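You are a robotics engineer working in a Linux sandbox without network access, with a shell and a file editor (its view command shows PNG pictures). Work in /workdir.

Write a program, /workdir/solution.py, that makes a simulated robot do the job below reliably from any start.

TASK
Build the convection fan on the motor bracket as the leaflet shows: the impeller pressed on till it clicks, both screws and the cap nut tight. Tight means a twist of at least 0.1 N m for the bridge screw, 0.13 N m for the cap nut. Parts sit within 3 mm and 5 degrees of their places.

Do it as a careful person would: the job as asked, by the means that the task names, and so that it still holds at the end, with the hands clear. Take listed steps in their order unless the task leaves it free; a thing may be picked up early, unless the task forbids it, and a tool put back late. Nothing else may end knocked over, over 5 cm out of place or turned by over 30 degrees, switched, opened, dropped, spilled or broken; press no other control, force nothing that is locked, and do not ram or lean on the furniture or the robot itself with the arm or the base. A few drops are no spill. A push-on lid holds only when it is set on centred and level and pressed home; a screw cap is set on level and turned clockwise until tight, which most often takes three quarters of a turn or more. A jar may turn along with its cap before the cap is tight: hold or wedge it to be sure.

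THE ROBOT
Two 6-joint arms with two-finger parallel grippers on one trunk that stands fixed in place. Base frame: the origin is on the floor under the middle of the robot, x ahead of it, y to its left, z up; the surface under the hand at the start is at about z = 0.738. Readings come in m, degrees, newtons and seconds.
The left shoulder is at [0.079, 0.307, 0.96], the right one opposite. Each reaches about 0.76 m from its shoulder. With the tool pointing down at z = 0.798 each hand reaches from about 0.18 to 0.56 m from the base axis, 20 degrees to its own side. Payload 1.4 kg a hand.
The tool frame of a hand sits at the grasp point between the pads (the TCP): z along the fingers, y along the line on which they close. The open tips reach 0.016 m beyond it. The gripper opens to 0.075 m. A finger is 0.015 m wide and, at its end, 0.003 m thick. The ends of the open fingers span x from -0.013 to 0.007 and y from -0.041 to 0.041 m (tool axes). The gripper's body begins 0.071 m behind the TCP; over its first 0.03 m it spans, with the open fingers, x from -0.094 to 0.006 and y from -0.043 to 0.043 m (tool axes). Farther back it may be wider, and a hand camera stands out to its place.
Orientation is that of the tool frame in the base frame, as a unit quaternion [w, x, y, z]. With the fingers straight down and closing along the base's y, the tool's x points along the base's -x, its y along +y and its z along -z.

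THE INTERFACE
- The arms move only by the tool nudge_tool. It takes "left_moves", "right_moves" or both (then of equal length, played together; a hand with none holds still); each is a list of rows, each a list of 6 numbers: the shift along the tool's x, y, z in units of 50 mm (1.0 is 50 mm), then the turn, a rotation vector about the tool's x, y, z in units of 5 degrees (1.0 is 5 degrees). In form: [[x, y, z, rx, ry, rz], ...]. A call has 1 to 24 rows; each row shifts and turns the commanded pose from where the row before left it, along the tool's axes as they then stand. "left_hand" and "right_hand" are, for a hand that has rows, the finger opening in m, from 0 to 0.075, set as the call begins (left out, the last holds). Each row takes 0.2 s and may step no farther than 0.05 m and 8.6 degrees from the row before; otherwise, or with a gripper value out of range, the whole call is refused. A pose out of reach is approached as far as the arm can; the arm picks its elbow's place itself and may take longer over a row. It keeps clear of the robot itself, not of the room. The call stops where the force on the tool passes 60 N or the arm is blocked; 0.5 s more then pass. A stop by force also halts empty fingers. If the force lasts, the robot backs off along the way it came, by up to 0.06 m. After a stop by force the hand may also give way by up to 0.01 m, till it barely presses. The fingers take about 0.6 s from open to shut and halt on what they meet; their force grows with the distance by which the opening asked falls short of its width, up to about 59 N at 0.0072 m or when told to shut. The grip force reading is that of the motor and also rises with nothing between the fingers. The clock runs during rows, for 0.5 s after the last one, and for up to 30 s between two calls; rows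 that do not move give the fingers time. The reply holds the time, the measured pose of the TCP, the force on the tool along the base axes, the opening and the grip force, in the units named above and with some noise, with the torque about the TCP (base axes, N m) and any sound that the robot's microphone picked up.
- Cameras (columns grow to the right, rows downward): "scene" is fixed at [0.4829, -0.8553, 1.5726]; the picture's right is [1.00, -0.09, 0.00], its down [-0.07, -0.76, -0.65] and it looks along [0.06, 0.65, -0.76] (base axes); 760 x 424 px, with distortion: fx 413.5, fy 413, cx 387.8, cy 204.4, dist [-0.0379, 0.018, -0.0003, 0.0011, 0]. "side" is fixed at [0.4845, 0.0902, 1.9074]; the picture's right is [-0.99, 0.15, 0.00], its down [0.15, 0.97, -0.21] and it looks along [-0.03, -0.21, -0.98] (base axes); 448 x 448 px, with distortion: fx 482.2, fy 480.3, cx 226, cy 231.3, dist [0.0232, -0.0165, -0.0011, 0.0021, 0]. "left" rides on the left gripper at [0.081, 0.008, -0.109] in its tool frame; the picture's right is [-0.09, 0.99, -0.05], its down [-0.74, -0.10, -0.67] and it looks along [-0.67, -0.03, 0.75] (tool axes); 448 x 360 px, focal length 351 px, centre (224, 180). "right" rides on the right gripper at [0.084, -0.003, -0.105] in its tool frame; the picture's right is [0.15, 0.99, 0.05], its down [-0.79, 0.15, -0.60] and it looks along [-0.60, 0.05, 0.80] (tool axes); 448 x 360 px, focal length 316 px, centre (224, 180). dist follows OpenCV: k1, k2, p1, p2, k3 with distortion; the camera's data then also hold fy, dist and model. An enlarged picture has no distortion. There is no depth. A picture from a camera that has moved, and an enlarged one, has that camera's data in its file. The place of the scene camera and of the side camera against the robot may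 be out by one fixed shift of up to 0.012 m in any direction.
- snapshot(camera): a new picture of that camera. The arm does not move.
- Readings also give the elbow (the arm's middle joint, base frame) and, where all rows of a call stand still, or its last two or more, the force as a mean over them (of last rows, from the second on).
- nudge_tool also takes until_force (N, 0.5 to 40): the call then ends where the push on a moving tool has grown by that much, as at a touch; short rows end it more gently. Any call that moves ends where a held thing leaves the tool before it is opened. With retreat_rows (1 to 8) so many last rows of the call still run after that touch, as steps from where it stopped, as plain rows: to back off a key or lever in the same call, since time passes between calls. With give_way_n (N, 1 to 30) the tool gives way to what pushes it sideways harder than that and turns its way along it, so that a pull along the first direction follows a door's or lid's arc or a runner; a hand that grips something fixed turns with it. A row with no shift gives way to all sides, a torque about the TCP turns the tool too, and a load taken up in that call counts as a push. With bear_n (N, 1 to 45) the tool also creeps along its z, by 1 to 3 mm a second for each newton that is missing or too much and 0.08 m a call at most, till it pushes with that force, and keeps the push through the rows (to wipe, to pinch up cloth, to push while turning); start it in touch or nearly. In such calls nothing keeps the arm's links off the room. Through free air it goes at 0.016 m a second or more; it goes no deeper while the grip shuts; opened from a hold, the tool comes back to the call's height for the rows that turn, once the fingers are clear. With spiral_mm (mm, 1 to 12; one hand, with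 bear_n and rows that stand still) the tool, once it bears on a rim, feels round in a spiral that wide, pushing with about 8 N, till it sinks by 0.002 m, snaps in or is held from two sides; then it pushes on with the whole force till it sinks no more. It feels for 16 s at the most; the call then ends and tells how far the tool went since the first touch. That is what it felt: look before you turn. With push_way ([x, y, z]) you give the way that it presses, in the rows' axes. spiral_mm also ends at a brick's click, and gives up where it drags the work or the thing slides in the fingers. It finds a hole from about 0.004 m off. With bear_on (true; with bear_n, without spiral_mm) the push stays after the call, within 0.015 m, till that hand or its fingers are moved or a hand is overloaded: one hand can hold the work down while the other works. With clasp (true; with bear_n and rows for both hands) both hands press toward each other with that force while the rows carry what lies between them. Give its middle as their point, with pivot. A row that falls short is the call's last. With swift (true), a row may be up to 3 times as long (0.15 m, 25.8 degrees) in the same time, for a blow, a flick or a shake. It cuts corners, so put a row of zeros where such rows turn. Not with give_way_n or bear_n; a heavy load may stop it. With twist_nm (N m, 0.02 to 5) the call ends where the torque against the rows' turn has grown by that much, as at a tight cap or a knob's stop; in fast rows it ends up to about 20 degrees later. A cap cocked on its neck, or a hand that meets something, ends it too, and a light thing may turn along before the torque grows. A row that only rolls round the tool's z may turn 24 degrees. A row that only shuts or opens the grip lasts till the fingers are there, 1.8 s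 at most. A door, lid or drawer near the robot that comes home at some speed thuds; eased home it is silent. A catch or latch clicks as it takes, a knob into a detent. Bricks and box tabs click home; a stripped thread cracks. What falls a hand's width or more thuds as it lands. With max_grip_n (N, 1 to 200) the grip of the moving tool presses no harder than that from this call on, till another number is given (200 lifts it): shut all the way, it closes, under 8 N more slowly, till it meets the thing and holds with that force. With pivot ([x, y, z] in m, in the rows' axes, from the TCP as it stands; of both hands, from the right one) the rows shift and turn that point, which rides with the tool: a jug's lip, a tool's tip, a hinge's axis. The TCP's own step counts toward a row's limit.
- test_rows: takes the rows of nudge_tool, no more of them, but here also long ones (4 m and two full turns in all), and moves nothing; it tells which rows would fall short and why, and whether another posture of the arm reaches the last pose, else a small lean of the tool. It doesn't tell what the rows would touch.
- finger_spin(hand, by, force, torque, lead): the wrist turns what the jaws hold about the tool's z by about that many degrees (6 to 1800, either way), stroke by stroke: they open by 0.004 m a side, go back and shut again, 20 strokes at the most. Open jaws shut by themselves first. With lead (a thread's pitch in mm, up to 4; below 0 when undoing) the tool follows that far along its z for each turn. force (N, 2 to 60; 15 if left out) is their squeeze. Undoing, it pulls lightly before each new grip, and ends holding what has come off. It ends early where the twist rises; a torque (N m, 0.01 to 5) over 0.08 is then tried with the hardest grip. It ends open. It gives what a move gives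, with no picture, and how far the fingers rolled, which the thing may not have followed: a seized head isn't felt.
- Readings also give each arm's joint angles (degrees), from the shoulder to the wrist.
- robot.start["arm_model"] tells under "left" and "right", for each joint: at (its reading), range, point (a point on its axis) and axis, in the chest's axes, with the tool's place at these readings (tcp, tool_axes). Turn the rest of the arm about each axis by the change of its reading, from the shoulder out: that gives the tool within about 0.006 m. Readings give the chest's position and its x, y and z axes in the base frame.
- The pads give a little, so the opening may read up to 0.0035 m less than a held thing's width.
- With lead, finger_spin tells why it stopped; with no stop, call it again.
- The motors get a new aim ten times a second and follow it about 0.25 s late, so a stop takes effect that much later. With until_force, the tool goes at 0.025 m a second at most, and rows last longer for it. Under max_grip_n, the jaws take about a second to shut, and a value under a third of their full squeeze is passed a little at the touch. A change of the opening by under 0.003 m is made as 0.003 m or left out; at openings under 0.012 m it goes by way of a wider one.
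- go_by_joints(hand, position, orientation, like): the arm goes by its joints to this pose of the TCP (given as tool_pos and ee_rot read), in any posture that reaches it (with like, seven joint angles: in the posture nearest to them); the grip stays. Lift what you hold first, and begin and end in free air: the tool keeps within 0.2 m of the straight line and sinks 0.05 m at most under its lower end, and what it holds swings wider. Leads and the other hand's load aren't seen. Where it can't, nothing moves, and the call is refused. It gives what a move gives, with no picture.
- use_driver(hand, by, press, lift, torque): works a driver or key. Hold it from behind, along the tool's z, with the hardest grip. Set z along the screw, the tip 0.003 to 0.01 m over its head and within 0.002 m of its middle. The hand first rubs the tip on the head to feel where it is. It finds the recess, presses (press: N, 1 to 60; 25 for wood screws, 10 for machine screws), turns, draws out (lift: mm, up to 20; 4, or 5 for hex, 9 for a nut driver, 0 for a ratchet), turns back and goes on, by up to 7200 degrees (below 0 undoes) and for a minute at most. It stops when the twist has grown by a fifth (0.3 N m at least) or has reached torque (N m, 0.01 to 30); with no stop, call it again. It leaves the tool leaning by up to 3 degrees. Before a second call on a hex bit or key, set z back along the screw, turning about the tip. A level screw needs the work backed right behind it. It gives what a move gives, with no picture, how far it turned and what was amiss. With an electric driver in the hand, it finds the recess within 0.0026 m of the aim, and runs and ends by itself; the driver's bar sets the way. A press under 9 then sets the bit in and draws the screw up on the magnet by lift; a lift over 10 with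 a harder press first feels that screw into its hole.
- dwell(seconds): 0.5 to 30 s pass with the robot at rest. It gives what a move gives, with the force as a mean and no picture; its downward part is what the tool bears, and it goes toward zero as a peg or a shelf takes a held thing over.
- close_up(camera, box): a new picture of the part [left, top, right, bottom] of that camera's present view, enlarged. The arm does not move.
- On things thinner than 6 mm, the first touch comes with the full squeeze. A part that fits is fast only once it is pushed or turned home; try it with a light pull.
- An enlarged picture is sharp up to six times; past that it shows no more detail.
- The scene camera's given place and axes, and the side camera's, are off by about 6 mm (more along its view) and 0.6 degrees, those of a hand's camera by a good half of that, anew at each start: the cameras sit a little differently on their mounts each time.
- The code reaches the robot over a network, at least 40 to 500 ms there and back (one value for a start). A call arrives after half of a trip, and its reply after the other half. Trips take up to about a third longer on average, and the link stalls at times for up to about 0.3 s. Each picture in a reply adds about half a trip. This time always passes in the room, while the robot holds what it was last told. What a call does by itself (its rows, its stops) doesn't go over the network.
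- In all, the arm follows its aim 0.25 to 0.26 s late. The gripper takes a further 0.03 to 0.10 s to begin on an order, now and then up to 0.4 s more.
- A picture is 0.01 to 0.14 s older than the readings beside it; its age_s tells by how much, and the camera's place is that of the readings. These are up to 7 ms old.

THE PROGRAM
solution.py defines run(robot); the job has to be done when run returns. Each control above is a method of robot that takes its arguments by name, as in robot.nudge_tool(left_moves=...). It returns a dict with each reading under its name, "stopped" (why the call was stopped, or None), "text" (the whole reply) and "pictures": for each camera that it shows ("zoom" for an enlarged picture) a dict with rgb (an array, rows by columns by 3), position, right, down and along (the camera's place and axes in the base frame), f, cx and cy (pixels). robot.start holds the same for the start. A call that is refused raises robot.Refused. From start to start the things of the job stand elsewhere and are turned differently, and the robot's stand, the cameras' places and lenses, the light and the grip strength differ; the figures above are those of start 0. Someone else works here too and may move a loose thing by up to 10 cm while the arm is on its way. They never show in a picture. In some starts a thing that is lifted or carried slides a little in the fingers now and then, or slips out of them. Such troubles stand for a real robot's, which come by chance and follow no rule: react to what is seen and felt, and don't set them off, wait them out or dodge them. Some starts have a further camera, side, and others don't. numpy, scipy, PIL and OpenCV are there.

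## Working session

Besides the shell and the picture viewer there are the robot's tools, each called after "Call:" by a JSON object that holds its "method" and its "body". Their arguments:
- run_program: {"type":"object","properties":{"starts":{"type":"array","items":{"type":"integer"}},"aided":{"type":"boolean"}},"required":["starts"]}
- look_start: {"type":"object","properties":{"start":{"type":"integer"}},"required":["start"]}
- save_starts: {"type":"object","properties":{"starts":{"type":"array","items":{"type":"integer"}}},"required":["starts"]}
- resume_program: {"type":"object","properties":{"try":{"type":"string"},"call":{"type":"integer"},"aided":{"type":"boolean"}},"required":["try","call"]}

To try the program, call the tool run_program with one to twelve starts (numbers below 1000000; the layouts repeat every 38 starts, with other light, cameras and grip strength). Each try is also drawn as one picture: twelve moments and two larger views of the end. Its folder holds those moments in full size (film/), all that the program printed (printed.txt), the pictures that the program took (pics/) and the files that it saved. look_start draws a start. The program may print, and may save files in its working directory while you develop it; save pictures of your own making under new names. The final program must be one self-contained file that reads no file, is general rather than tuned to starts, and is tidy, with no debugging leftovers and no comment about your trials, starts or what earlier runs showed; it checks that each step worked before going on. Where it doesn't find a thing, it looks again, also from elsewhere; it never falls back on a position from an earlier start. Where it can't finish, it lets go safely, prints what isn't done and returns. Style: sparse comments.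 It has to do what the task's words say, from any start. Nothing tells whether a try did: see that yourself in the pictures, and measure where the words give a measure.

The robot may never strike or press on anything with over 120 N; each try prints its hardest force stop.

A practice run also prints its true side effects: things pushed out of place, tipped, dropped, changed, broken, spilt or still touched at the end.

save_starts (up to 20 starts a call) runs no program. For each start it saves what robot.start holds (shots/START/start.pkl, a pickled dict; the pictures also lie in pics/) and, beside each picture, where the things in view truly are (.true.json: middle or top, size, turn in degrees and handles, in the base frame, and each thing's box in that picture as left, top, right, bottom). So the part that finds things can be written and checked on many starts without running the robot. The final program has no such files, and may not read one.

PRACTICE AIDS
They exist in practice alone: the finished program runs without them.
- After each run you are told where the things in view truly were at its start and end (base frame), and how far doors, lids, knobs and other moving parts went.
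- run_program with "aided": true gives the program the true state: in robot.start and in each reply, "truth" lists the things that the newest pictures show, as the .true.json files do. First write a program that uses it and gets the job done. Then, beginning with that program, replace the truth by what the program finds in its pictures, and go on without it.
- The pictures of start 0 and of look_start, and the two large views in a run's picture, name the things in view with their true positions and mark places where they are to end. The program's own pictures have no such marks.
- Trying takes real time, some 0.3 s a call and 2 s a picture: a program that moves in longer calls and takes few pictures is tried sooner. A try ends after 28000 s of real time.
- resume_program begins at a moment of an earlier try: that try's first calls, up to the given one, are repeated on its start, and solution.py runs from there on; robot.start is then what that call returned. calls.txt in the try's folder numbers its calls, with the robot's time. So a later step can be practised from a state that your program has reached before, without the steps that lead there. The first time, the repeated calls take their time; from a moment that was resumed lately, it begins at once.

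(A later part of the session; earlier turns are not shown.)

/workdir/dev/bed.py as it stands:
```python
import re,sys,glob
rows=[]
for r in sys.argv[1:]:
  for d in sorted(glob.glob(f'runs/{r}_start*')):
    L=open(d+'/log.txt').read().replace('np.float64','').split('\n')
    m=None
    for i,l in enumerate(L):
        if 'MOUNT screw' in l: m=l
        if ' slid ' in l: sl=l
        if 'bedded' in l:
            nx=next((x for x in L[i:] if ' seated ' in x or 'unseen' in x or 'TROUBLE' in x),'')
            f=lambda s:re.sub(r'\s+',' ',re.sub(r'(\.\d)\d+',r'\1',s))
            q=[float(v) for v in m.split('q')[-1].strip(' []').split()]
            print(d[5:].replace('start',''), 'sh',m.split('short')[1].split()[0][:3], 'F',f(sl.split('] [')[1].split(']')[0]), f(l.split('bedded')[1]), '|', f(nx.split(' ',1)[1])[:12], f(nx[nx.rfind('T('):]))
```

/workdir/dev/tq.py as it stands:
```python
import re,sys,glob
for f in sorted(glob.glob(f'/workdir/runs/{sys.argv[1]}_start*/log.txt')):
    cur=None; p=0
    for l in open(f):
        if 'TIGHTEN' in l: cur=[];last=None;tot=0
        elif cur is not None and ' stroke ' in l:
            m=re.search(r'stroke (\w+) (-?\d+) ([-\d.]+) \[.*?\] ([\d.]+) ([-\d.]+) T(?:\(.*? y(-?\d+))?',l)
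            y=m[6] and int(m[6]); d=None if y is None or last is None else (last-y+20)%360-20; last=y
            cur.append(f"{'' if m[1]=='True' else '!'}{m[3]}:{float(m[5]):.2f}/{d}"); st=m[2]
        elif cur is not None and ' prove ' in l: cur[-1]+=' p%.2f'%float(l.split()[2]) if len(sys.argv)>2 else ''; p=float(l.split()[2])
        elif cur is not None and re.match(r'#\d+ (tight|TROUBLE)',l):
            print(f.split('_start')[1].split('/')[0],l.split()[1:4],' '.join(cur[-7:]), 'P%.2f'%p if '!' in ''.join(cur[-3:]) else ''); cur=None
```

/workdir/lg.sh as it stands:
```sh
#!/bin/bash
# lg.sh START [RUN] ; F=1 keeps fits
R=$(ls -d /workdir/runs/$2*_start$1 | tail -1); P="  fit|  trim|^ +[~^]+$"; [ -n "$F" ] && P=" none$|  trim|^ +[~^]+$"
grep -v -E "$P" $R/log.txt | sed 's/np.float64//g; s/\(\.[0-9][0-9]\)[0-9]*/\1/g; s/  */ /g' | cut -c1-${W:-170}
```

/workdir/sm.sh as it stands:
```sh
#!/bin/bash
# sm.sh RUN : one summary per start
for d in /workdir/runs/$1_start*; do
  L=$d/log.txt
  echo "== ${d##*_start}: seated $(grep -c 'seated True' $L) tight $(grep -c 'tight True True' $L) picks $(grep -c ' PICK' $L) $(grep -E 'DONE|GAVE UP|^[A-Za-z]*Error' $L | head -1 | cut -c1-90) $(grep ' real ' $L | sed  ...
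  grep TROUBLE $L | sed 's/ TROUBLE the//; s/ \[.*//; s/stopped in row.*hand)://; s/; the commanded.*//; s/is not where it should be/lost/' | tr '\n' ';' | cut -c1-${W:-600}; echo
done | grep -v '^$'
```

Call:
{"method": "run_program", "body": {"starts": [85,86,87,88,89,90,91,92,93,94,95,96], "aided": true}}

```text
start 85: the program ran to its end; ended at 2200 s after 1243 calls; force stops 0; side effects: none; picture: runs/050_start85/film.png
truly, at the start (base frame, m): motor bracket middle [0.599, -0.032, 0.762], turned 77.0 degrees; long spacer middle [0.715, 0.171, 0.741], turned 155.0 degrees; short spacer middle [0.414, 0.15, 0.739], turned 28.0 degrees; long spacer middle [0.427, 0.06, 0.741], turned 79.0 degrees; short spacer middle [0.476, 0.036, 0.739], turned -8.0 degrees; motor rotor middle [0.483, 0.408, 0.793], turned 152.0 degrees; motor stator middle [0.515, 0.206, 0.748], turned 172.0 degrees; thrust bush middle [0.392, -0.095, 0.739], turned -72.0 degrees; bearing bridge middle [0.372, -0.209, 0.738], turned 51.0 degrees; cooling disc middle [0.442, -0.065, 0.739], turned 61.0 degrees; shaft collar middle [0.496, -0.211, 0.739], turned -88.0 degrees; fiber washer middle [0.327, -0.353, 0.748], turned -65.0 degrees; bridge screw middle [0.416, 0.338, 0.738], turned 78.0 degrees; bridge screw middle [0.469, 0.259, 0.738], turned 107.0 degrees; fan impeller middle [0.462, -0.384, 0.742], turned 154.0 degrees; cap nut middle [0.334, -0.133, 0.742], turned 61.0 degrees
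truly, at the end (base frame, m): motor bracket middle [0.407, 0.075, 0.762], turned 57.0 degrees; long spacer middle [0.421, 0.096, 0.748], turned -175.0 degrees; short spacer middle [0.393, 0.054, 0.782], turned -10.0 degrees; long spacer middle [0.393, 0.054, 0.748], turned 50.0 degrees; short spacer middle [0.422, 0.097, 0.782], turned 21.0 degrees; motor rotor middle [0.407, 0.075, 0.8], turned 79.0 degrees; motor stator middle [0.416, 0.089, 0.771], turned 57.0 degrees; thrust bush middle [0.407, 0.074, 0.782], turned -109.0 degrees; bearing bridge middle [0.407, 0.074, 0.792], turned 56.0 degrees; cooling disc middle [0.407, 0.075, 0.812], turned 49.0 degrees; shaft collar middle [0.407, 0.075, 0.824], turned -84.0 degrees; fiber washer middle [0.407, 0.074, 0.847], turned -34.0 degrees; bridge screw middle [0.421, 0.097, 0.793], turned -14.0 degrees; bridge screw middle [0.393, 0.053, 0.793], turned -126.0 degrees; fan impeller middle [0.407, 0.075, 0.84], turned -55.0 degrees; cap nut middle [0.407, 0.075, 0.858], turned 126.0 degrees

start 86: the program ran to its end; ended at 2400 s after 1312 calls; force stops 0; side effects: none; picture: runs/050_start86/film.png
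truly, at the start (base frame, m): motor bracket middle [0.538, 0.036, 0.765], turned 97.0 degrees; long spacer middle [0.377, 0.396, 0.744], turned -122.0 degrees; short spacer middle [0.469, -0.37, 0.742], turned 19.0 degrees; long spacer middle [0.403, 0.101, 0.744], turned -165.0 degrees; short spacer middle [0.469, 0.241, 0.742], turned -85.0 degrees; motor rotor middle [0.398, 0.245, 0.796], turned -16.0 degrees; motor stator middle [0.652, 0.048, 0.751], turned -93.0 degrees; thrust bush middle [0.383, -0.081, 0.742], turned -137.0 degrees; bearing bridge middle [0.467, -0.231, 0.741], turned -93.0 degrees; cooling disc middle [0.434, -0.024, 0.742], turned 17.0 degrees; shaft collar middle [0.563, -0.177, 0.742], turned 9.0 degrees; fiber washer middle [0.632, -0.067, 0.751], turned 93.0 degrees; bridge screw middle [0.436, 0.296, 0.741], turned 134.0 degrees; bridge screw middle [0.347, 0.051, 0.741], turned -123.0 degrees; fan impeller middle [0.671, -0.321, 0.745], turned -59.0 degrees; cap nut middle [0.523, -0.075, 0.745], turned -49.0 degrees
truly, at the end (base frame, m): motor bracket middle [0.429, 0.121, 0.765], turned 65.0 degrees; long spacer middle [0.439, 0.145, 0.751], turned -99.0 degrees; short spacer middle [0.441, 0.145, 0.785], turned 91.0 degrees; long spacer middle [0.418, 0.098, 0.751], turned 161.0 degrees; short spacer middle [0.418, 0.098, 0.785], turned -151.0 degrees; motor rotor middle [0.429, 0.121, 0.803], turned -56.0 degrees; motor stator middle [0.437, 0.136, 0.774], turned 64.0 degrees; thrust bush middle [0.429, 0.121, 0.785], turned -70.0 degrees; bearing bridge middle [0.429, 0.12, 0.795], turned -116.0 degrees; cooling disc middle [0.429, 0.121, 0.815], turned -15.0 degrees; shaft collar middle [0.429, 0.121, 0.827], turned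 21.0 degrees; fiber washer middle [0.43, 0.121, 0.85], turned 98.0 degrees; fan impeller middle [0.429, 0.121, 0.843], turned 31.0 degrees; cap nut middle [0.429, 0.121, 0.861], turned -88.0 degrees; screw block middle [0.454, 0.338, 0.745], turned -34.0 degrees; return box right lid wing middle [0.376, 0.745, 0.738], turned to 0.0 degrees (shut 90.0, open 0.0)
truly, parts that move: return box right lid wing turns from 90 (shut) to 0 (open) degrees: 0 at the start, 0 to 0 on the way, 0 at the end

start 87: the program ran to its end; ended at 2331 s after 1272 calls; force stops 0; side effects: none; picture: runs/050_start87/film.png
truly, at the start (base frame, m): motor bracket middle [0.412, 0.081, 0.76], turned 3.0 degrees; long spacer middle [0.548, -0.027, 0.739], turned 114.0 degrees; short spacer middle [0.462, -0.103, 0.737], turned -9.0 degrees; long spacer middle [0.267, -0.038, 0.739], turned -106.0 degrees; short spacer middle [0.265, 0.05, 0.737], turned -55.0 degrees; motor rotor middle [0.431, 0.344, 0.791], turned -44.0 degrees; motor stator middle [0.215, 0.376, 0.746], turned -55.0 degrees; thrust bush middle [0.399, -0.158, 0.736], turned -34.0 degrees; bearing bridge middle [0.348, -0.118, 0.736], turned 32.0 degrees; cooling disc middle [0.262, 0.099, 0.737], turned -155.0 degrees; shaft collar middle [0.487, -0.328, 0.737], turned 29.0 degrees; fiber washer middle [0.278, 0.214, 0.747], turned 96.0 degrees; bridge screw middle [0.398, 0.404, 0.735], turned -142.0 degrees; bridge screw middle [0.265, 0.26, 0.735], turned -21.0 degrees; fan impeller middle [0.616, -0.218, 0.74], turned -76.0 degrees; cap nut middle [0.329, -0.05, 0.74], turned 25.0 degrees
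truly, at the end (base frame, m): motor bracket middle [0.355, 0.016, 0.76], turned 37.0 degrees; long spacer middle [0.375, 0.031, 0.746], turned 130.0 degrees; short spacer middle [0.376, 0.032, 0.78], turned -8.0 degrees; long spacer middle [0.333, 0.001, 0.746], turned -127.0 degrees; short spacer middle [0.334, 0.001, 0.78], turned -70.0 degrees; motor rotor middle [0.354, 0.016, 0.798], turned -131.0 degrees; motor stator middle [0.368, 0.026, 0.768], turned 36.0 degrees; thrust bush middle [0.354, 0.016, 0.779], turned -46.0 degrees; bearing bridge middle [0.355, 0.016, 0.79], turned 37.0 degrees; cooling disc middle [0.354, 0.016, 0.81], turned 180.0 degrees; shaft collar middle [0.354, 0.016, 0.822], turned 85.0 degrees; fiber washer middle [0.354, 0.016, 0.845], turned 92.0 degrees; bridge screw middle [0.375, 0.032, 0.79], turned 43.0 degrees; bridge screw middle [0.334, 0.001, 0.79], turned 179.0 degrees; fan impeller middle [0.354, 0.016, 0.838], turned -14.0 degrees; cap nut middle [0.354, 0.016, 0.855], turned 31.0 degrees
truly, parts that move: way bar (green end pushed in: it drives in; red: o slides from -5 (shut) to 5 (open) mm: 5 at the start, 5 to 5 on the way, 5 at the end; electric cross screwdriver shaft turns from 0 (shut) to 360 (open) degrees: 0 at the start, 0 to 0 on the way, 0 at the end

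start 88: the program ran to its end; ended at 2194 s after 1209 calls; force stops 0; side effects: none; picture: runs/050_start88/film.png
truly, at the start (base frame, m): motor bracket middle [0.485, -0.071, 0.765], turned -96.0 degrees; long spacer middle [0.516, -0.269, 0.744], turned 155.0 degrees; short spacer middle [0.392, 0.058, 0.742], turned 51.0 degrees; long spacer middle [0.377, -0.167, 0.744], turned -109.0 degrees; short spacer middle [0.283, -0.363, 0.742], turned -34.0 degrees; motor rotor middle [0.343, -0.032, 0.796], turned -131.0 degrees; motor stator middle [0.511, 0.079, 0.751], turned -91.0 degrees; thrust bush middle [0.588, 0.234, 0.742], turned 130.0 degrees; bearing bridge middle [0.38, 0.0, 0.741], turned 143.0 degrees; cooling disc middle [0.459, -0.201, 0.742], turned 158.0 degrees; shaft collar middle [0.477, 0.33, 0.742], turned -70.0 degrees; fiber washer middle [0.629, -0.226, 0.75], turned 125.0 degrees; bridge screw middle [0.583, 0.096, 0.74], turned -29.0 degrees; bridge screw middle [0.638, -0.006, 0.74], turned -105.0 degrees; fan impeller middle [0.464, -0.406, 0.745], turned 148.0 degrees; cap nut middle [0.302, -0.303, 0.745], turned 150.0 degrees
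truly, at the end (base frame, m): motor bracket middle [0.4, 0.169, 0.765], turned -112.0 degrees; short spacer middle [0.408, 0.193, 0.785], turned 93.0 degrees; long spacer middle [0.409, 0.193, 0.751], turned -36.0 degrees; short spacer middle [0.389, 0.145, 0.785], turned 95.0 degrees; motor rotor middle [0.399, 0.17, 0.803], turned -121.0 degrees; motor stator middle [0.393, 0.155, 0.773], turned -113.0 degrees; thrust bush middle [0.399, 0.17, 0.785], turned 97.0 degrees; bearing bridge middle [0.399, 0.17, 0.795], turned 68.0 degrees; cooling disc middle [0.399, 0.17, 0.815], turned 180.0 degrees; shaft collar middle [0.399, 0.17, 0.827], turned -115.0 degrees; fiber washer middle [0.399, 0.17, 0.85], turned 145.0 degrees; bridge screw middle [0.39, 0.145, 0.796], turned -110.0 degrees; bridge screw middle [0.409, 0.193, 0.796], turned 178.0 degrees; fan impeller middle [0.399, 0.17, 0.843], turned -145.0 degrees; cap nut middle [0.399, 0.17, 0.86], turned -175.0 degrees; cross screwdriver middle [0.53, -0.662, 0.848], turned 93.0 degrees

start 89: the program ran to its end; ended at 2416 s after 1350 calls; force stops 1, the hardest at 60 N; side effects: none; picture: runs/050_start89/film.png
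truly, at the start (base frame, m): motor bracket middle [0.493, -0.016, 0.77], turned -92.0 degrees; long spacer middle [0.345, -0.047, 0.749], turned 141.0 degrees; short spacer middle [0.425, -0.155, 0.747], turned 122.0 degrees; long spacer middle [0.258, 0.256, 0.749], turned -172.0 degrees; short spacer middle [0.344, -0.391, 0.747], turned -80.0 degrees; motor rotor middle [0.587, -0.048, 0.801], turned 51.0 degrees; motor stator middle [0.312, 0.08, 0.756], turned 168.0 degrees; thrust bush middle [0.378, -0.03, 0.746], turned 136.0 degrees; bearing bridge middle [0.45, -0.209, 0.746], turned 9.0 degrees; cooling disc middle [0.378, -0.092, 0.747], turned 178.0 degrees; shaft collar middle [0.491, -0.352, 0.747], turned 0.0 degrees; fiber washer middle [0.622, -0.142, 0.756], turned -42.0 degrees; bridge screw middle [0.307, 0.181, 0.745], turned 162.0 degrees; bridge screw middle [0.442, 0.174, 0.745], turned 49.0 degrees; fan impeller middle [0.674, -0.29, 0.75], turned 150.0 degrees; cap nut middle [0.307, -0.167, 0.75], turned -135.0 degrees
truly, at the end (base frame, m): motor bracket middle [0.33, 0.05, 0.77], turned -131.0 degrees; short spacer middle [0.313, 0.03, 0.789], turned 151.0 degrees; short spacer middle [0.347, 0.069, 0.79], turned -13.0 degrees; motor rotor middle [0.33, 0.051, 0.808], turned 88.0 degrees; motor stator middle [0.319, 0.038, 0.778], turned -130.0 degrees; thrust bush middle [0.33, 0.051, 0.789], turned 152.0 degrees; bearing bridge middle [0.33, 0.051, 0.8], turned 48.0 degrees; cooling disc middle [0.33, 0.051, 0.82], turned -157.0 degrees; shaft collar middle [0.33, 0.051, 0.832], turned 86.0 degrees; fiber washer middle [0.604, -0.164, 0.746], turned -57.0 degrees; bridge screw middle [0.347, 0.07, 0.8], turned 100.0 degrees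; bridge screw middle [0.313, 0.031, 0.8], turned 141.0 degrees; fan impeller middle [0.33, 0.051, 0.847], turned 108.0 degrees; cap nut middle [0.307, -0.167, 0.75], turned -135.0 degrees; return box lid flap middle [0.35, 0.606, 0.743], turned to 0.0 degrees (shut 90.0, open 0.0); return box right lid wing middle [0.232, 0.681, 0.743], turned to 0.0 degrees (shut 90.0, open 0.0)
truly, parts that move: return box lid flap turns from 90 (shut) to 0 (open) degrees: 0 at the start, 0 to 0 on the way, 0 at the end; return box right lid wing turns from 90 (shut) to 0 (open) degrees: 0 at the start, 0 to 0 on the way, 0 at the end
GAVE UP the grip on the washer missed

start 90: the program ran to its end; ended at 2481 s after 1130 calls; force stops 0; side effects: none; picture: runs/050_start90/film.png
truly, at the start (base frame, m): motor bracket middle [0.442, -0.009, 0.778], turned 179.0 degrees; long spacer middle [0.294, -0.092, 0.757], turned -17.0 degrees; short spacer middle [0.337, 0.18, 0.755], turned 3.0 degrees; long spacer middle [0.298, -0.189, 0.757], turned -123.0 degrees; short spacer middle [0.453, -0.123, 0.755], turned 116.0 degrees; motor rotor middle [0.585, 0.086, 0.808], turned 68.0 degrees; motor stator middle [0.431, 0.175, 0.763], turned 32.0 degrees; thrust bush middle [0.521, 0.267, 0.754], turned 6.0 degrees; bearing bridge middle [0.5, -0.256, 0.753], turned -176.0 degrees; cooling disc middle [0.298, 0.004, 0.755], turned -106.0 degrees; shaft collar middle [0.353, 0.237, 0.755], turned 35.0 degrees; fiber washer middle [0.479, -0.171, 0.764], turned -105.0 degrees; bridge screw middle [0.42, 0.322, 0.753], turned -29.0 degrees; bridge screw middle [0.301, 0.337, 0.753], turned -20.0 degrees; fan impeller middle [0.431, -0.364, 0.758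], turned -36.0 degrees; cap nut middle [0.405, -0.163, 0.757], turned -123.0 degrees
truly, at the end (base frame, m): motor bracket middle [0.339, -0.028, 0.778], turned 128.0 degrees; long spacer middle [0.355, -0.05, 0.764], turned -4.0 degrees; short spacer middle [0.354, -0.049, 0.797], turned -40.0 degrees; long spacer middle [0.323, -0.009, 0.764], turned -56.0 degrees; short spacer middle [0.322, -0.008, 0.797], turned -146.0 degrees; motor rotor middle [0.34, -0.028, 0.815], turned 15.0 degrees; motor stator middle [0.329, -0.015, 0.786], turned 128.0 degrees; thrust bush middle [0.34, -0.029, 0.797], turned -16.0 degrees; bearing bridge middle [0.34, -0.029, 0.808], turned -52.0 degrees; cooling disc middle [0.34, -0.028, 0.828], turned -135.0 degrees; shaft collar middle [0.34, -0.028, 0.84], turned -33.0 degrees; fiber washer middle [0.34, -0.029, 0.862], turned -105.0 degrees; bridge screw middle [0.323, -0.008, 0.808], turned 104.0 degrees; bridge screw middle [0.355, -0.049, 0.808], turned -63.0 degrees; fan impeller middle [0.34, -0.028, 0.855], turned -19.0 degrees; cap nut middle [0.34, -0.028, 0.873], turned -124.0 degrees

start 91: the program ran to its end; ended at 2380 s after 1131 calls; force stops 0; side effects: none; picture: runs/050_start91/film.png
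truly, at the start (base frame, m): motor bracket middle [0.346, -0.109, 0.766], turned 178.0 degrees; long spacer middle [0.263, -0.356, 0.745], turned -176.0 degrees; short spacer middle [0.51, -0.101, 0.743], turned -133.0 degrees; long spacer middle [0.516, 0.11, 0.745], turned 119.0 degrees; short spacer middle [0.317, 0.14, 0.743], turned -38.0 degrees; motor rotor middle [0.552, -0.17, 0.797], turned 16.0 degrees; motor stator middle [0.407, 0.014, 0.752], turned -174.0 degrees; thrust bush middle [0.293, 0.034, 0.743], turned 10.0 degrees; bearing bridge middle [0.364, 0.075, 0.742], turned -173.0 degrees; cooling disc middle [0.432, -0.215, 0.743], turned -45.0 degrees; shaft collar middle [0.518, -0.22, 0.743], turned -88.0 degrees; fiber washer middle [0.337, -0.251, 0.752], turned 82.0 degrees; bridge screw middle [0.462, -0.142, 0.741], turned -34.0 degrees; bridge screw middle [0.507, 0.148, 0.741], turned -110.0 degrees; fan impeller middle [0.475, -0.4, 0.746], turned -159.0 degrees; cap nut middle [0.388, -0.313, 0.746], turned -105.0 degrees
truly, at the end (base frame, m): motor bracket middle [0.335, -0.08, 0.766], turned 139.0 degrees; long spacer middle [0.314, -0.063, 0.752], turned -36.0 degrees; short spacer middle [0.315, -0.062, 0.786], turned -156.0 degrees; short spacer middle [0.354, -0.096, 0.786], turned -59.0 degrees; motor rotor middle [0.335, -0.08, 0.804], turned 9.0 degrees; motor stator middle [0.323, -0.07, 0.774], turned 139.0 degrees; thrust bush middle [0.335, -0.08, 0.786], turned 0.0 degrees; bearing bridge middle [0.335, -0.08, 0.796], turned 139.0 degrees; cooling disc middle [0.335, -0.08, 0.816], turned -21.0 degrees; shaft collar middle [0.335, -0.08, 0.828], turned -101.0 degrees; fiber washer middle [0.335, -0.08, 0.851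], turned 70.0 degrees; bridge screw middle [0.315, -0.063, 0.797], turned -159.0 degrees; fan impeller middle [0.335, -0.08, 0.844], turned -142.0 degrees; cap nut middle [0.335, -0.08, 0.861], turned -97.0 degrees; cross screwdriver middle [0.518, -0.735, 0.844], turned 80.0 degrees; washer rest middle [0.335, -0.248, 0.744], turned -81.0 degrees
truly, parts that move: return box lid flap turns from 90 (shut) to 0 (open) degrees: 0 at the start, 0 to 0 on the way, 0 at the end; return box lid turns from 90 (shut) to 0 (open) degrees: 0 at the start, 0 to 0 on the way, 0 at the end

start 92: the program ran to its end; ended at 2516 s after 1348 calls; force stops 0; side effects: none; picture: runs/050_start92/film.png
truly, at the start (base frame, m): motor bracket middle [0.561, 0.029, 0.76], turned -77.0 degrees; long spacer middle [0.691, -0.096, 0.739], turned -31.0 degrees; short spacer middle [0.431, 0.181, 0.737], turned -46.0 degrees; long spacer middle [0.421, 0.007, 0.739], turned -23.0 degrees; short spacer middle [0.47, 0.29, 0.737], turned -75.0 degrees; motor rotor middle [0.406, 0.078, 0.791], turned -33.0 degrees; motor stator middle [0.511, 0.186, 0.746], turned -53.0 degrees; thrust bush middle [0.353, 0.339, 0.736], turned -179.0 degrees; bearing bridge middle [0.377, 0.251, 0.736], turned -14.0 degrees; cooling disc middle [0.472, -0.055, 0.737], turned -168.0 degrees; shaft collar middle [0.716, -0.019, 0.737], turned 136.0 degrees; fiber washer middle [0.585, -0.13, 0.746], turned -116.0 degrees; bridge screw middle [0.38, 0.059, 0.735], turned 2.0 degrees; bridge screw middle [0.404, 0.344, 0.735], turned -4.0 degrees; fan impeller middle [0.524, -0.293, 0.74], turned -146.0 degrees; cap nut middle [0.339, 0.137, 0.74], turned 179.0 degrees
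truly, at the end (base frame, m): motor bracket middle [0.415, -0.162, 0.76], turned -68.0 degrees; long spacer middle [0.424, -0.186, 0.746], turned -90.0 degrees; short spacer middle [0.405, -0.138, 0.78], turned -103.0 degrees; long spacer middle [0.406, -0.137, 0.746], turned -10.0 degrees; short spacer middle [0.424, -0.186, 0.78], turned -144.0 degrees; motor rotor middle [0.415, -0.161, 0.798], turned -61.0 degrees; motor stator middle [0.421, -0.177, 0.768], turned -69.0 degrees; thrust bush middle [0.415, -0.162, 0.779], turned 100.0 degrees; bearing bridge middle [0.415, -0.161, 0.79], turned -69.0 degrees; cooling disc middle [0.415, -0.161, 0.81], turned 149.0 degrees; shaft collar middle [0.415, -0.161, 0.822], turned 115.0 degrees; fiber washer middle [0.415, -0.161, 0.845], turned -170.0 degrees; bridge screw middle [0.406, -0.137, 0.79], turned -134.0 degrees; bridge screw middle [0.425, -0.186, 0.79], turned -120.0 degrees; fan impeller middle [0.415, -0.161, 0.838], turned -163.0 degrees; cap nut middle [0.415, -0.161, 0.855], turned 167.0 degrees

start 93: the program ran to its end; ended at 2371 s after 1374 calls; force stops 0; side effects: none; picture: runs/050_start93/film.png
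truly, at the start (base frame, m): motor bracket middle [0.535, -0.09, 0.778], turned -91.0 degrees; long spacer middle [0.411, -0.079, 0.757], turned 55.0 degrees; short spacer middle [0.321, -0.242, 0.755], turned -84.0 degrees; long spacer middle [0.569, -0.266, 0.757], turned -176.0 degrees; short spacer middle [0.386, -0.239, 0.755], turned 143.0 degrees; motor rotor middle [0.515, -0.206, 0.808], turned 22.0 degrees; motor stator middle [0.468, 0.157, 0.763], turned -76.0 degrees; thrust bush middle [0.661, 0.262, 0.754], turned 127.0 degrees; bearing bridge middle [0.374, -0.181, 0.753], turned 135.0 degrees; cooling disc middle [0.355, -0.301, 0.755], turned -24.0 degrees; shaft collar middle [0.675, -0.066, 0.755], turned 120.0 degrees; fiber washer middle [0.392, -0.014, 0.764], turned -101.0 degrees; bridge screw middle [0.562, 0.071, 0.753], turned -56.0 degrees; bridge screw middle [0.647, 0.105, 0.753], turned -79.0 degrees; fan impeller middle [0.493, -0.433, 0.758], turned -7.0 degrees; cap nut middle [0.345, -0.436, 0.757], turned -6.0 degrees
truly, at the end (base frame, m): motor bracket middle [0.428, -0.143, 0.778], turned -60.0 degrees; long spacer middle [0.415, -0.121, 0.764], turned -33.0 degrees; short spacer middle [0.44, -0.166, 0.797], turned 13.0 degrees; long spacer middle [0.441, -0.167, 0.764], turned 147.0 degrees; short spacer middle [0.416, -0.121, 0.797], turned 175.0 degrees; motor rotor middle [0.427, -0.143, 0.815], turned -5.0 degrees; motor stator middle [0.436, -0.158, 0.786], turned -60.0 degrees; thrust bush middle [0.427, -0.143, 0.797], turned 31.0 degrees; bearing bridge middle [0.428, -0.143, 0.808], turned 118.0 degrees; cooling disc middle [0.427, -0.143, 0.828], turned -17.0 degrees; shaft collar middle [0.427, -0.143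, 0.84], turned 87.0 degrees; fiber washer middle [0.428, -0.143, 0.862], turned -146.0 degrees; bridge screw middle [0.441, -0.166, 0.808], turned -157.0 degrees; fan impeller middle [0.427, -0.143, 0.855], turned -18.0 degrees; cap nut middle [0.427, -0.143, 0.873], turned 11.0 degrees; cross screwdriver middle [0.543, -0.714, 0.862], turned 106.0 degrees

start 94: the program ran to its end; ended at 2380 s after 1485 calls; force stops 1, the hardest at 60 N; side effects: none; picture: runs/050_start94/film.png
truly, at the start (base frame, m): motor bracket middle [0.478, -0.203, 0.777], turned -112.0 degrees; long spacer middle [0.29, -0.347, 0.756], turned -114.0 degrees; short spacer middle [0.429, 0.013, 0.754], turned 74.0 degrees; long spacer middle [0.332, -0.554, 0.756], turned -154.0 degrees; short spacer middle [0.355, -0.371, 0.754], turned -87.0 degrees; motor rotor middle [0.65, -0.185, 0.807], turned 54.0 degrees; motor stator middle [0.611, 0.215, 0.762], turned 161.0 degrees; thrust bush middle [0.524, -0.315, 0.753], turned 138.0 degrees; bearing bridge middle [0.44, -0.051, 0.752], turned -43.0 degrees; cooling disc middle [0.331, -0.12, 0.754], turned -100.0 degrees; shaft collar middle [0.355, -0.253, 0.754], turned -85.0 degrees; fiber washer middle [0.452, -0.433, 0.762], turned -97.0 degrees; bridge screw middle [0.523, -0.083, 0.752], turned 91.0 degrees; bridge screw middle [0.429, -0.037, 0.761], turned 97.0 degrees; fan impeller middle [0.507, -0.561, 0.757], turned 53.0 degrees; cap nut middle [0.368, 0.061, 0.756], turned -148.0 degrees
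truly, at the end (base frame, m): motor bracket middle [0.374, -0.128, 0.777], turned -62.0 degrees; short spacer middle [0.385, -0.151, 0.796], turned 109.0 degrees; motor rotor middle [0.374, -0.128, 0.814], turned 45.0 degrees; motor stator middle [0.382, -0.142, 0.785], turned -61.0 degrees; thrust bush middle [0.374, -0.127, 0.796], turned 140.0 degrees; bearing bridge middle [0.373, -0.127, 0.806], turned -62.0 degrees; cooling disc middle [0.374, -0.128, 0.827], turned -150.0 degrees; fiber washer middle [0.374, -0.127, 0.861], turned -61.0 degrees; bridge screw middle [0.386, -0.151, 0.807], turned -131.0 degrees; bridge screw middle [0.362, -0.105, 0.807], turned -41.0 degrees; fan impeller middle [0.374, -0.128, 0.854], turned 165.0 degrees; cap nut middle [0.374, -0.128, 0.872], turned 165.0 degrees; washer rest middle [0.456, -0.434, 0.754], turned -103.0 degrees; return box right lid wing middle [0.558, 0.519, 0.749], turned to 0.0 degrees (shut 90.0, open 0.0); return box right back ear middle [0.574, 0.626, 0.749], turned to 0.0 degrees (shut 90.0, open 0.0); cross screwdriver middle [0.484, -0.858, 0.858], turned 105.0 degrees
truly, parts that move: return box right lid wing turns from 90 (shut) to 0 (open) degrees: 0 at the start, 0 to 0 on the way, 0 at the end; return box right back ear turns from 90 (shut) to 0 (open) degrees: 0 at the start, 0 to 0 on the way, 0 at the end

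start 95: the program ran to its end; ended at 2356 s after 1315 calls; force stops 1, the hardest at 60 N; side effects: none; picture: runs/050_start95/film.png
truly, at the start (base frame, m): motor bracket middle [0.462, 0.008, 0.77], turned -12.0 degrees; long spacer middle [0.28, -0.132, 0.749], turned 167.0 degrees; short spacer middle [0.237, -0.193, 0.747], turned 162.0 degrees; long spacer middle [0.368, 0.361, 0.749], turned -163.0 degrees; short spacer middle [0.54, 0.43, 0.747], turned -135.0 degrees; motor rotor middle [0.312, 0.19, 0.801], turned 17.0 degrees; motor stator middle [0.416, 0.2, 0.756], turned -177.0 degrees; thrust bush middle [0.294, 0.02, 0.747], turned -96.0 degrees; bearing bridge middle [0.307, 0.118, 0.746], turned -66.0 degrees; cooling disc middle [0.427, -0.15, 0.747], turned -95.0 degrees; shaft collar middle [0.293, -0.23, 0.747], turned -83.0 degrees; fiber washer middle [0.547, 0.113, 0.757], turned 112.0 degrees; bridge screw middle [0.421, 0.237, 0.746], turned 35.0 degrees; bridge screw middle [0.263, 0.28, 0.746], turned 63.0 degrees; fan impeller middle [0.489, -0.327, 0.75], turned 67.0 degrees; cap nut middle [0.394, -0.088, 0.75], turned 168.0 degrees
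truly, at the end (base frame, m): motor bracket middle [0.31, -0.019, 0.77], turned -43.0 degrees; long spacer middle [0.292, -0.001, 0.756], turned -137.0 degrees; short spacer middle [0.292, -0.001, 0.79], turned 171.0 degrees; long spacer middle [0.329, -0.037, 0.756], turned 102.0 degrees; short spacer middle [0.328, -0.036, 0.79], turned 165.0 degrees; motor rotor middle [0.31, -0.019, 0.808], turned -26.0 degrees; motor stator middle [0.322, -0.03, 0.778], turned -43.0 degrees; bearing bridge middle [0.31, -0.02, 0.8], turned -44.0 degrees; cooling disc middle [0.31, -0.019, 0.82], turned -117.0 degrees; shaft collar middle [0.31, -0.019, 0.832], turned -49.0 degrees; fiber washer middle [0.31, -0.02, 0.855], turned 64.0 degrees; bridge screw middle [0.291, -0.001, 0.801], turned 180.0 degrees; bridge screw middle [0.329, -0.037, 0.801], turned -129.0 degrees; fan impeller middle [0.31, -0.019, 0.848], turned 116.0 degrees; cap nut middle [0.31, -0.019, 0.865], turned -154.0 degrees; cross screwdriver middle [0.492, -0.648, 0.851], turned 55.0 degrees

start 96: the program ran to its end; ended at 2551 s after 1350 calls; force stops 0; side effects: none; picture: runs/050_start96/film.png
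truly, at the start (base frame, m): motor bracket middle [0.477, 0.016, 0.762], turned -75.0 degrees; long spacer middle [0.322, -0.066, 0.741], turned 5.0 degrees; short spacer middle [0.557, 0.03, 0.739], turned -80.0 degrees; long spacer middle [0.307, 0.091, 0.741], turned -149.0 degrees; short spacer middle [0.356, -0.146, 0.739], turned -102.0 degrees; motor rotor middle [0.387, -0.065, 0.793], turned -59.0 degrees; motor stator middle [0.385, 0.174, 0.748], turned -134.0 degrees; thrust bush middle [0.473, 0.147, 0.738], turned -158.0 degrees; bearing bridge middle [0.454, -0.137, 0.738], turned -110.0 degrees; cooling disc middle [0.375, 0.001, 0.739], turned -102.0 degrees; shaft collar middle [0.384, -0.284, 0.739], turned 90.0 degrees; fiber washer middle [0.537, -0.168, 0.747], turned 113.0 degrees; bridge screw middle [0.599, 0.089, 0.737], turned 179.0 degrees; bridge screw middle [0.295, 0.135, 0.737], turned -41.0 degrees; fan impeller middle [0.593, -0.33, 0.742], turned 37.0 degrees; cap nut middle [0.408, -0.344, 0.742], turned -144.0 degrees
truly, at the end (base frame, m): motor bracket middle [0.348, 0.022, 0.762], turned 16.0 degrees; long spacer middle [0.373, 0.03, 0.748], turned -26.0 degrees; short spacer middle [0.373, 0.029, 0.781], turned -102.0 degrees; long spacer middle [0.322, 0.014, 0.748], turned 170.0 degrees; short spacer middle [0.323, 0.015, 0.781], turned -116.0 degrees; motor rotor middle [0.348, 0.022, 0.8], turned -96.0 degrees; motor stator middle [0.363, 0.026, 0.77], turned 16.0 degrees; thrust bush middle [0.347, 0.022, 0.781], turned -134.0 degrees; bearing bridge middle [0.347, 0.021, 0.792], turned -164.0 degrees; cooling disc middle [0.348, 0.022, 0.812], turned -152.0 degrees; shaft collar middle [0.348, 0.021, 0.824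], turned 119.0 degrees; fiber washer middle [0.348, 0.021, 0.847], turned -132.0 degrees; bridge screw middle [0.323, 0.015, 0.792], turned -89.0 degrees; bridge screw middle [0.373, 0.029, 0.792], turned -28.0 degrees; fan impeller middle [0.348, 0.022, 0.84], turned -21.0 degrees; cap nut middle [0.348, 0.021, 0.857], turned -88.0 degrees
```

```bash
cd /workdir; ./sm.sh 050; python3 dev/tq.py 050 | awk '{print $1,$2,$3,$4,$(NF-3),$(NF-2),$(NF-1),$NF}'; python3 dev/bed.py 050 | grep -v " t0)$"
```

```text
== 85: seated 15 tight 3 picks 20 #1240 DONE #1243 real 4459 cpu 160 MB 269
#196 short spacer lost;
== 86: seated 15 tight 3 picks 22 #1309 DONE #1312 real 4785 cpu 169 MB 248
#159 left arm was stopped:  the held thing left the tool;
== 87: seated 15 tight 3 picks 17 #1269 DONE #1272 real 5267 cpu 205 MB 271
#403 short spacer does not go on;
== 88: seated 15 tight 3 picks 21 #1206 DONE #1209 real 4873 cpu 145 MB 245
== 89: seated 13 tight 2 picks 37 #1348 GAVE UP the grip on the washer missed Traceback (most recent call last): #1350 real 4309 cpu 323 MB 245
#227 right arm was stopped:  the held thing left the tool;#244 grip on the bracket missed;#258 grip on the bracket missed;#402 stator has slid in the fingers;#523 grip on the bush missed;#536 grip on the bush missed;#540 bush lost;#548 bush has moved;#597 grip on the bridge missed;#610 grip on the bridge missed;#620 grip on the bridge missed;#1059 right arm was stopped:  the force on the tool passed its limit at 60 N (the readings are from after the stop);#1195 grip on the washer missed;#1212 grip on the washer missed;#1216 washer lost;#1237 grip on the washer missed;#1257 grip on the washer m
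== 90: seated 15 tight 3 picks 19 #1128 DONE #1130 real 5349 cpu 198 MB 266
#164 long spacer lost;
== 91: seated 15 tight 3 picks 19 #1128 DONE #1131 real 5569 cpu 191 MB 267
#282 short spacer has moved;#285 short spacer has moved;#321 short spacer has moved;
== 92: seated 15 tight 3 picks 19 #1345 DONE #1348 real 5107 cpu 164 MB 271
#526 screw does not go on;#766 screw lost;#830 screw does not go in far enough;
== 93: seated 15 tight 3 picks 22 #1371 DONE #1374 real 5361 cpu 149 MB 244
#1042 impeller lost;
== 94: seated 15 tight 3 picks 21 #1482 DONE #1485 real 5216 cpu 194 MB 275
#749 right arm was stopped:  the force on the tool passed its limit at 60 N (the readings are from after the stop);#1217 grip on the washer missed;
== 95: seated 15 tight 3 picks 21 #1313 DONE #1315 real 5913 cpu 217 MB 271
#460 screw has moved;#503 right arm was stopped: out of reach;#518 right arm was stopped: out of reach;#998 right arm was stopped:  the force on the tool passed its limit at 60 N (the readings are from after the stop);
== 96: seated 15 tight 3 picks 18 #1348 DONE #1350 real 6346 cpu 165 MB 242
#357 short spacer has slid in the fingers;#1067 impeller has moved;
85 ['tight', 'True', 'True'] !4.86:0.26/60 !5.02:0.44/61 !5.17:0.54/29 P0.00
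85 ['tight', 'True', 'True'] !5.08:0.32/63 !5.24:0.50/57 !5.39:0.53/40 P0.00
85 ['tight', 'True', 'True'] 4.92:0.03/190 5.42:0.02/191 !5.66:0.30/93 P0.21
86 ['tight', 'True', 'True'] !5.09:0.19/60 !5.24:0.49/17 !5.4:0.33/8 P0.00
86 ['tight', 'True', 'True'] !4.98:0.19/61 !5.14:0.26/60 !5.3:0.50/39 P0.00
86 ['tight', 'True', 'True'] 4.96:0.01/190 5.45:0.08/189 !5.57:0.47/44 P0.27
87 ['tight', 'True', 'True'] 5.22:0.06/20 5.38:0.12/1 5.54:0.06/3 5.7:0.14/1
87 ['tight', 'True', 'True'] 5.48:0.03/1 5.73:0.03/1 5.98:0.13/1 6.23:0.17/0
87 ['tight', 'True', 'True'] 5.17:0.05/119 5.48:0.06/117 !5.65:0.41/68 P0.26
88 ['tight', 'True', 'True'] 4.95:0.15/61 5.18:0.16/30 !5.4:0.23/12 P0.00
88 ['tight', 'True', 'True'] 4.71:0.13/86 4.93:0.15/61 !5.15:0.26/33 P0.00
88 ['tight', 'True', 'True'] 4.87:0.01/190 5.36:0.03/191 !5.65:0.38/110 P0.24
89 ['tight', 'True', 'True'] !4.92:0.19/76 !5.12:0.46/73 !5.32:0.26/5 P0.00
89 ['tight', 'True', 'True'] !4.89:0.32/62 !5.04:0.31/36 !5.2:0.32/39 P0.00
90 ['tight', 'True', 'True'] 4.5:0.07/117 !4.8:0.29/117 !5.09:0.37/39 P0.00
90 ['tight', 'True', 'True'] 4.86:0.15/78 !5.06:0.25/57 !5.26:0.38/34 P0.00
90 ['tight', 'True', 'True'] 4.9:0.02/192 5.39:0.07/188 !5.69:0.43/114 P0.00
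91 ['tight', 'True', 'True'] 4.64:0.09/95 4.89:0.18/80 !5.13:0.26/42 P0.00
91 ['tight', 'True', 'True'] !4.9:0.19/52 !5.08:0.26/36 !5.26:0.24/3 P0.00
91 ['tight', 'True', 'True'] 4.85:0.02/188 5.34:0.02/190 !5.63:0.31/104 P0.27
92 ['tight', 'True', 'True'] !4.88:0.20/76 !5.08:0.22/54 !5.28:0.27/5 P0.00
92 ['tight', 'True', 'True'] !4.97:0.26/80 5.19:0.15/34 !5.42:0.20/1 P0.00
92 ['tight', 'True', 'True'] 4.91:0.02/189 5.39:0.02/189 !5.51:0.22/45 P0.25
93 ['tight', 'True', 'True'] 5.27:0.17/55 !5.43:0.21/57 !5.59:0.63/59 P0.00
93 ['tight', 'True', 'True'] 4.86:0.16/63 !5.02:0.32/60 !5.16:0.55/33 P0.00
93 ['tight', 'True', 'True'] !4.68:0.05/128 !4.92:0.06/137 !5.03:0.01/89 P0.21
94 ['TROUBLE', 'the', 'right'] 1.95:0.13/69 2.13:0.10/69 2.31:0.15/71 2.49:0.17/70
94 ['tight', 'True', 'True'] !4.84:0.25/44 !4.95:0.21/45 !5.07:0.34/38 P0.00
94 ['tight', 'True', 'True'] 4.81:0.15/69 !4.99:0.31/68 !5.16:0.51/43 P0.00
94 ['tight', 'True', 'True'] 4.94:0.04/189 !4.97:0.03/14 !4.99:0.05/54 P0.24
95 ['TROUBLE', 'the', 'right'] 95 ['TROUBLE', 'the', 'right']
95 ['TROUBLE', 'the', 'right'] 95 ['TROUBLE', 'the', 'right']
95 ['tight', 'True', 'True'] !4.85:0.21/44 !4.96:0.25/31 !5.07:0.33/17 P0.00
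95 ['tight', 'True', 'True'] 5.38:0.09/0 5.68:0.09/0 5.98:0.07/0 6.28:0.12/0
95 ['tight', 'True', 'True'] !4.85:0.04/1 5.16:0.07/164 !5.33:0.24/68 P0.29
96 ['tight', 'True', 'True'] 5.88:0.05/1 6.0:0.08/0 6.12:0.13/4 6.24:0.11/0
96 ['tight', 'True', 'True'] 4.6:0.10/111 4.89:0.10/108 5.17:0.16/105 5.45:0.17/9
96 ['tight', 'True', 'True'] !4.78:0.02/107 5.09:0.03/164 !5.39:0.26/114 P0.25
050_91 sh 0.0 F 3.8, -2.4, 6.3  [ 0.0 -0.3 2.8] T(-26,-2,61 y169 t3) | seated True  T(-26,-2,58 y168 t20)
050_92 sh 0.0 F 1.3, -0.9, 1.3  [ 0.7 -0.2 5.6] T(-25,3,64 y-23 t2) | seated True  T(-27,-1,58 y-16 t26)
```

```bash
cd /workdir; cat dev/spun.py | head -30; python3 dev/spun.py 050; ./lg.sh 89 050 | grep -E "PICK|pick miss|width|TROUBLE" | cut -c1-130 | sed 's/Style(x=\([-0-9.]*\), z=\([-0-9.]*\).*/S(\1,\2)/' | awk -F'[# ]' '$2<280 || ($2>505 && $2<640) || ($2>1150 && $2<1290)'
```

```text
import sys,glob,re,numpy as np
for run in sys.argv[1:]:
  for f in sorted(glob.glob(f'/workdir/runs/{run}_start*/log.txt')):
    eps=[]
    for l in open(f):
        w=l.split()
        if len(w)<2: continue
        if w[1]=='TIGHTEN': eps.append([])
        elif w[1]=='stroke' and eps:
            m=re.search(r'\[\(\[([-\d]+), ([-\d]+), \d+\], ([-\d.]+), \d+\)\]$',l.replace('np.float64(','').strip())
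            if m: eps[-1].append(list(map(float,m.groups())))
    print(f.split('/')[3],' | '.join(f'{np.hypot(*(np.subtract(v[-1],v[0])[:2])):.0f}mm {(v[-1][2]-v[0][2]+180)%360-180:.0f}' for v in eps if v))
050_start85 1mm 0 | 0mm 0 | 0mm 0
050_start86 0mm 0 | 0mm 0 | 0mm 0
050_start87 1mm 0 | 0mm 0 | 1mm 0
050_start88 1mm 0 | 1mm 0 | 10mm -2
050_start89 1mm 0 | 2mm 1
050_start90 1mm 0 | 1mm 0 | 13mm -7
050_start91 0mm 1 | 1mm 0 | 0mm 0
050_start92 0mm 0 | 0mm 0 | 0mm 0
050_start93 8mm -9 | 0mm 0 | 1mm 0
050_start94 1mm 0 | 2mm 0 | 1mm 0 | 0mm 0
050_start95 1mm 0 | 1mm 0 | 1mm 0
050_start96 0mm 0 | 0mm 0 | 0mm 0
#192 PICK stator [325.54 75.03 741.63] left tilt 0.0 room 10.00 cost 0.05 S(16,13)
#200 pick miss [-0.47 1.1 -0.68]
#201 width 53.90 54.6 [([312, 81, 756], 168.0, 0)]
#214 PICK bracket [490.34 -19.39 741.49] right tilt 8.0 room 10.00 cost 0.24 S(0,13)
#223 pick miss [ 0.06 0.89 -0.66]
#224 width 21.4 54.8 [([492, -16, 770], -92.0, 0)]
#227 TROUBLE the right arm was stopped: stopped in row 3 (right hand): the held thing left the tool; the commanded pose is now the
#233 PICK bracket [489.87 -19.27 742.86] right tilt 8.0 room 10.00 cost 0.14 S(0,13)
#242 pick miss [-0.08 -0.74 -0.41]
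#243 width 4.10 55.0 [([498, -13, 770], -98.0, 0)]
#244 TROUBLE the grip on the bracket missed []
#247 PICK bracket [489.69 -19.36 741.72] right tilt 8.0 room 10.00 cost 0.39 S(0,13)
#256 pick miss [5.16 2.62 5.37]
#257 width 5.7 54.8 [([496, -13, 770], -97.0, 0)]
#258 TROUBLE the grip on the bracket missed []
#261 PICK bracket [495.18 -16.44 741.66] left tilt 16.0 room 10.00 cost 0.26 S(0,13)
#270 pick miss [ 0.12 1.1 -1.03]
#271 width 20.9 54.9 [([497, -13, 770], -97.0, 0)]
#514 PICK bush [375.06 -32.49 741.41] right tilt 8.0 room 9.82 cost 0.01 S(0,6)
#521 pick miss [-0.05 -0.75 0.78]
#522 width 0.0 37.3 [([380, -32, 746], 139.0, 0)]
#523 TROUBLE the grip on the bush missed [([368, 242, 750], -135.0, 0)]
#525 PICK bush [375.06 -32.49 741.41] right tilt 8.0 room 9.15 cost 0.05 S(0,6)
#534 pick miss [-0.93 -0.08 1.23]
#535 width 0.0 42.8 [([376, -11, 746], 149.0, 0)]
#536 TROUBLE the grip on the bush missed [([625, -144, 748], -44.0, 0)]
#538 PICK bush [375.06 -32.49 741.41] right tilt 8.0 room 10.00 cost 0.11 S(0,6)
#540 TROUBLE the bush is not where it should be [([376, -11, 746], 149.0, 0)]
#544 PICK bush [372.99 -13.3 742.35] right tilt 8.0 room 5.80 cost 0.36 S(0,6)
#548 TROUBLE the bush has moved []
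#549 PICK bush [373.98 -11.26 736.82] left tilt 0.0 room 5.36 cost 0.07 S(0,6)
#562 pick miss [-0.22 1.11 -0.44]
#563 width 15.1 54.8 [([377, -8, 746], 149.0, 0)]
#588 PICK bridge [ 446.29 -212.26 741.69] right tilt 8.0 room 10.00 cost 0.01 S(0,5)
#595 pick miss [1.22 0.36 0.34]
#596 width 0.0 41.9 [([449, -198, 746], 7.0, 0)]
#597 TROUBLE the grip on the bridge missed []
#599 PICK bridge [ 446.28 -212.25 741.7 ] right tilt 8.0 room 10.00 cost 1.01 S(28,5)
#608 pick miss [ 1.84 -0.9 1.46]
#609 width 0.0 42.6 [([449, -198, 746], 7.0, 0)]
#610 TROUBLE the grip on the bridge missed []
#612 PICK bridge [ 445.83 -201.51 741.7 ] right tilt 0.0 room 10.00 cost 1.00 S(-28,5)
#618 pick miss [ 1.03 -0.29 0.22]
#619 width 0.0 42.2 [([449, -198, 746], 7.0, 0)]
#620 TROUBLE the grip on the bridge missed []
#622 PICK bridge [ 445.77 -201.27 741.7 ] right tilt 24.0 room 10.00 cost 0.64 S(14,5)
#631 pick miss [0.44 0.36 0.16]
#632 width 21.1 54.8 [([449, -195, 746], 9.0, 0)]
#1152 PICK impeller [467.77 -40.04 741.67] right tilt 0.0 room 9.87 cost 0.05 S(0,9)
#1158 pick miss [ 0.37 -0.94 0.28]
#1159 width 22.4 55.4 [([470, -36, 750], -179.0, 0)]
#1187 PICK washer [ 619.7 -145.68 754.11] right tilt 24.0 room 10.00 cost 1.14 S(0,2)
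#1193 pick miss [0.79 1.23 1.12]
#1194 width 0.0 38.8 [([622, -142, 756], -42.0, 0)]
#1195 TROUBLE the grip on the washer missed []
#1197 PICK washer [ 619.69 -145.68 754.1 ] right tilt 24.0 room 3.81 cost 1.51 S(0,2)
#1210 pick miss [-3.94 -2.08 3.27]
#1211 width 0.0 41.9 [([622, -142, 756], -42.0, 0)]
#1212 TROUBLE the grip on the washer missed []
#1214 PICK washer [ 619.69 -145.68 754.1 ] right tilt 32.0 room 10.00 cost 1.37 S(0,2)
#1216 TROUBLE the washer is not where it should be [([602, -163, 747], -57.0, 19)]
#1220 PICK washer [ 598.49 -169.85 741.69] right tilt 24.0 room 2.45 cost 2.35 S(0,2)
#1235 pick miss [ 0.41 -1.03 -0.94]
#1236 width 0.0 42.5 [([604, -164, 746], -57.0, 19)]
#1237 TROUBLE the grip on the washer missed []
#1239 PICK washer [ 597.55 -171.76 741.9 ] right tilt 45.0 room 4.29 cost 1.33 S(0,2)
#1255 pick miss [ 1.3 -0.8 0.63]
#1256 width 0.0 42.4 [([604, -164, 746], -57.0, 19)]
#1257 TROUBLE the grip on the washer missed []
#1259 PICK washer [ 597.92 -171.9 742.3 ] right tilt 24.0 room 1.79 cost 4.42 S(0,2)
#1274 pick miss [ 1.52 -0.31 0.99]
#1275 width 0.0 42.0 [([604, -164, 746], -57.0, 19)]
#1276 TROUBLE the grip on the washer missed []
#1278 PICK washer [ 597.46 -172.25 742.15] right tilt 45.0 room 4.80 cost 3.08 S(0,2)
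#1287 pick miss [-0.55 -0.32 -0.01]
#1288 width 0.0 42.3 [([604, -164, 746], -57.0, 19)]
#1289 TROUBLE the grip on the washer missed []
```

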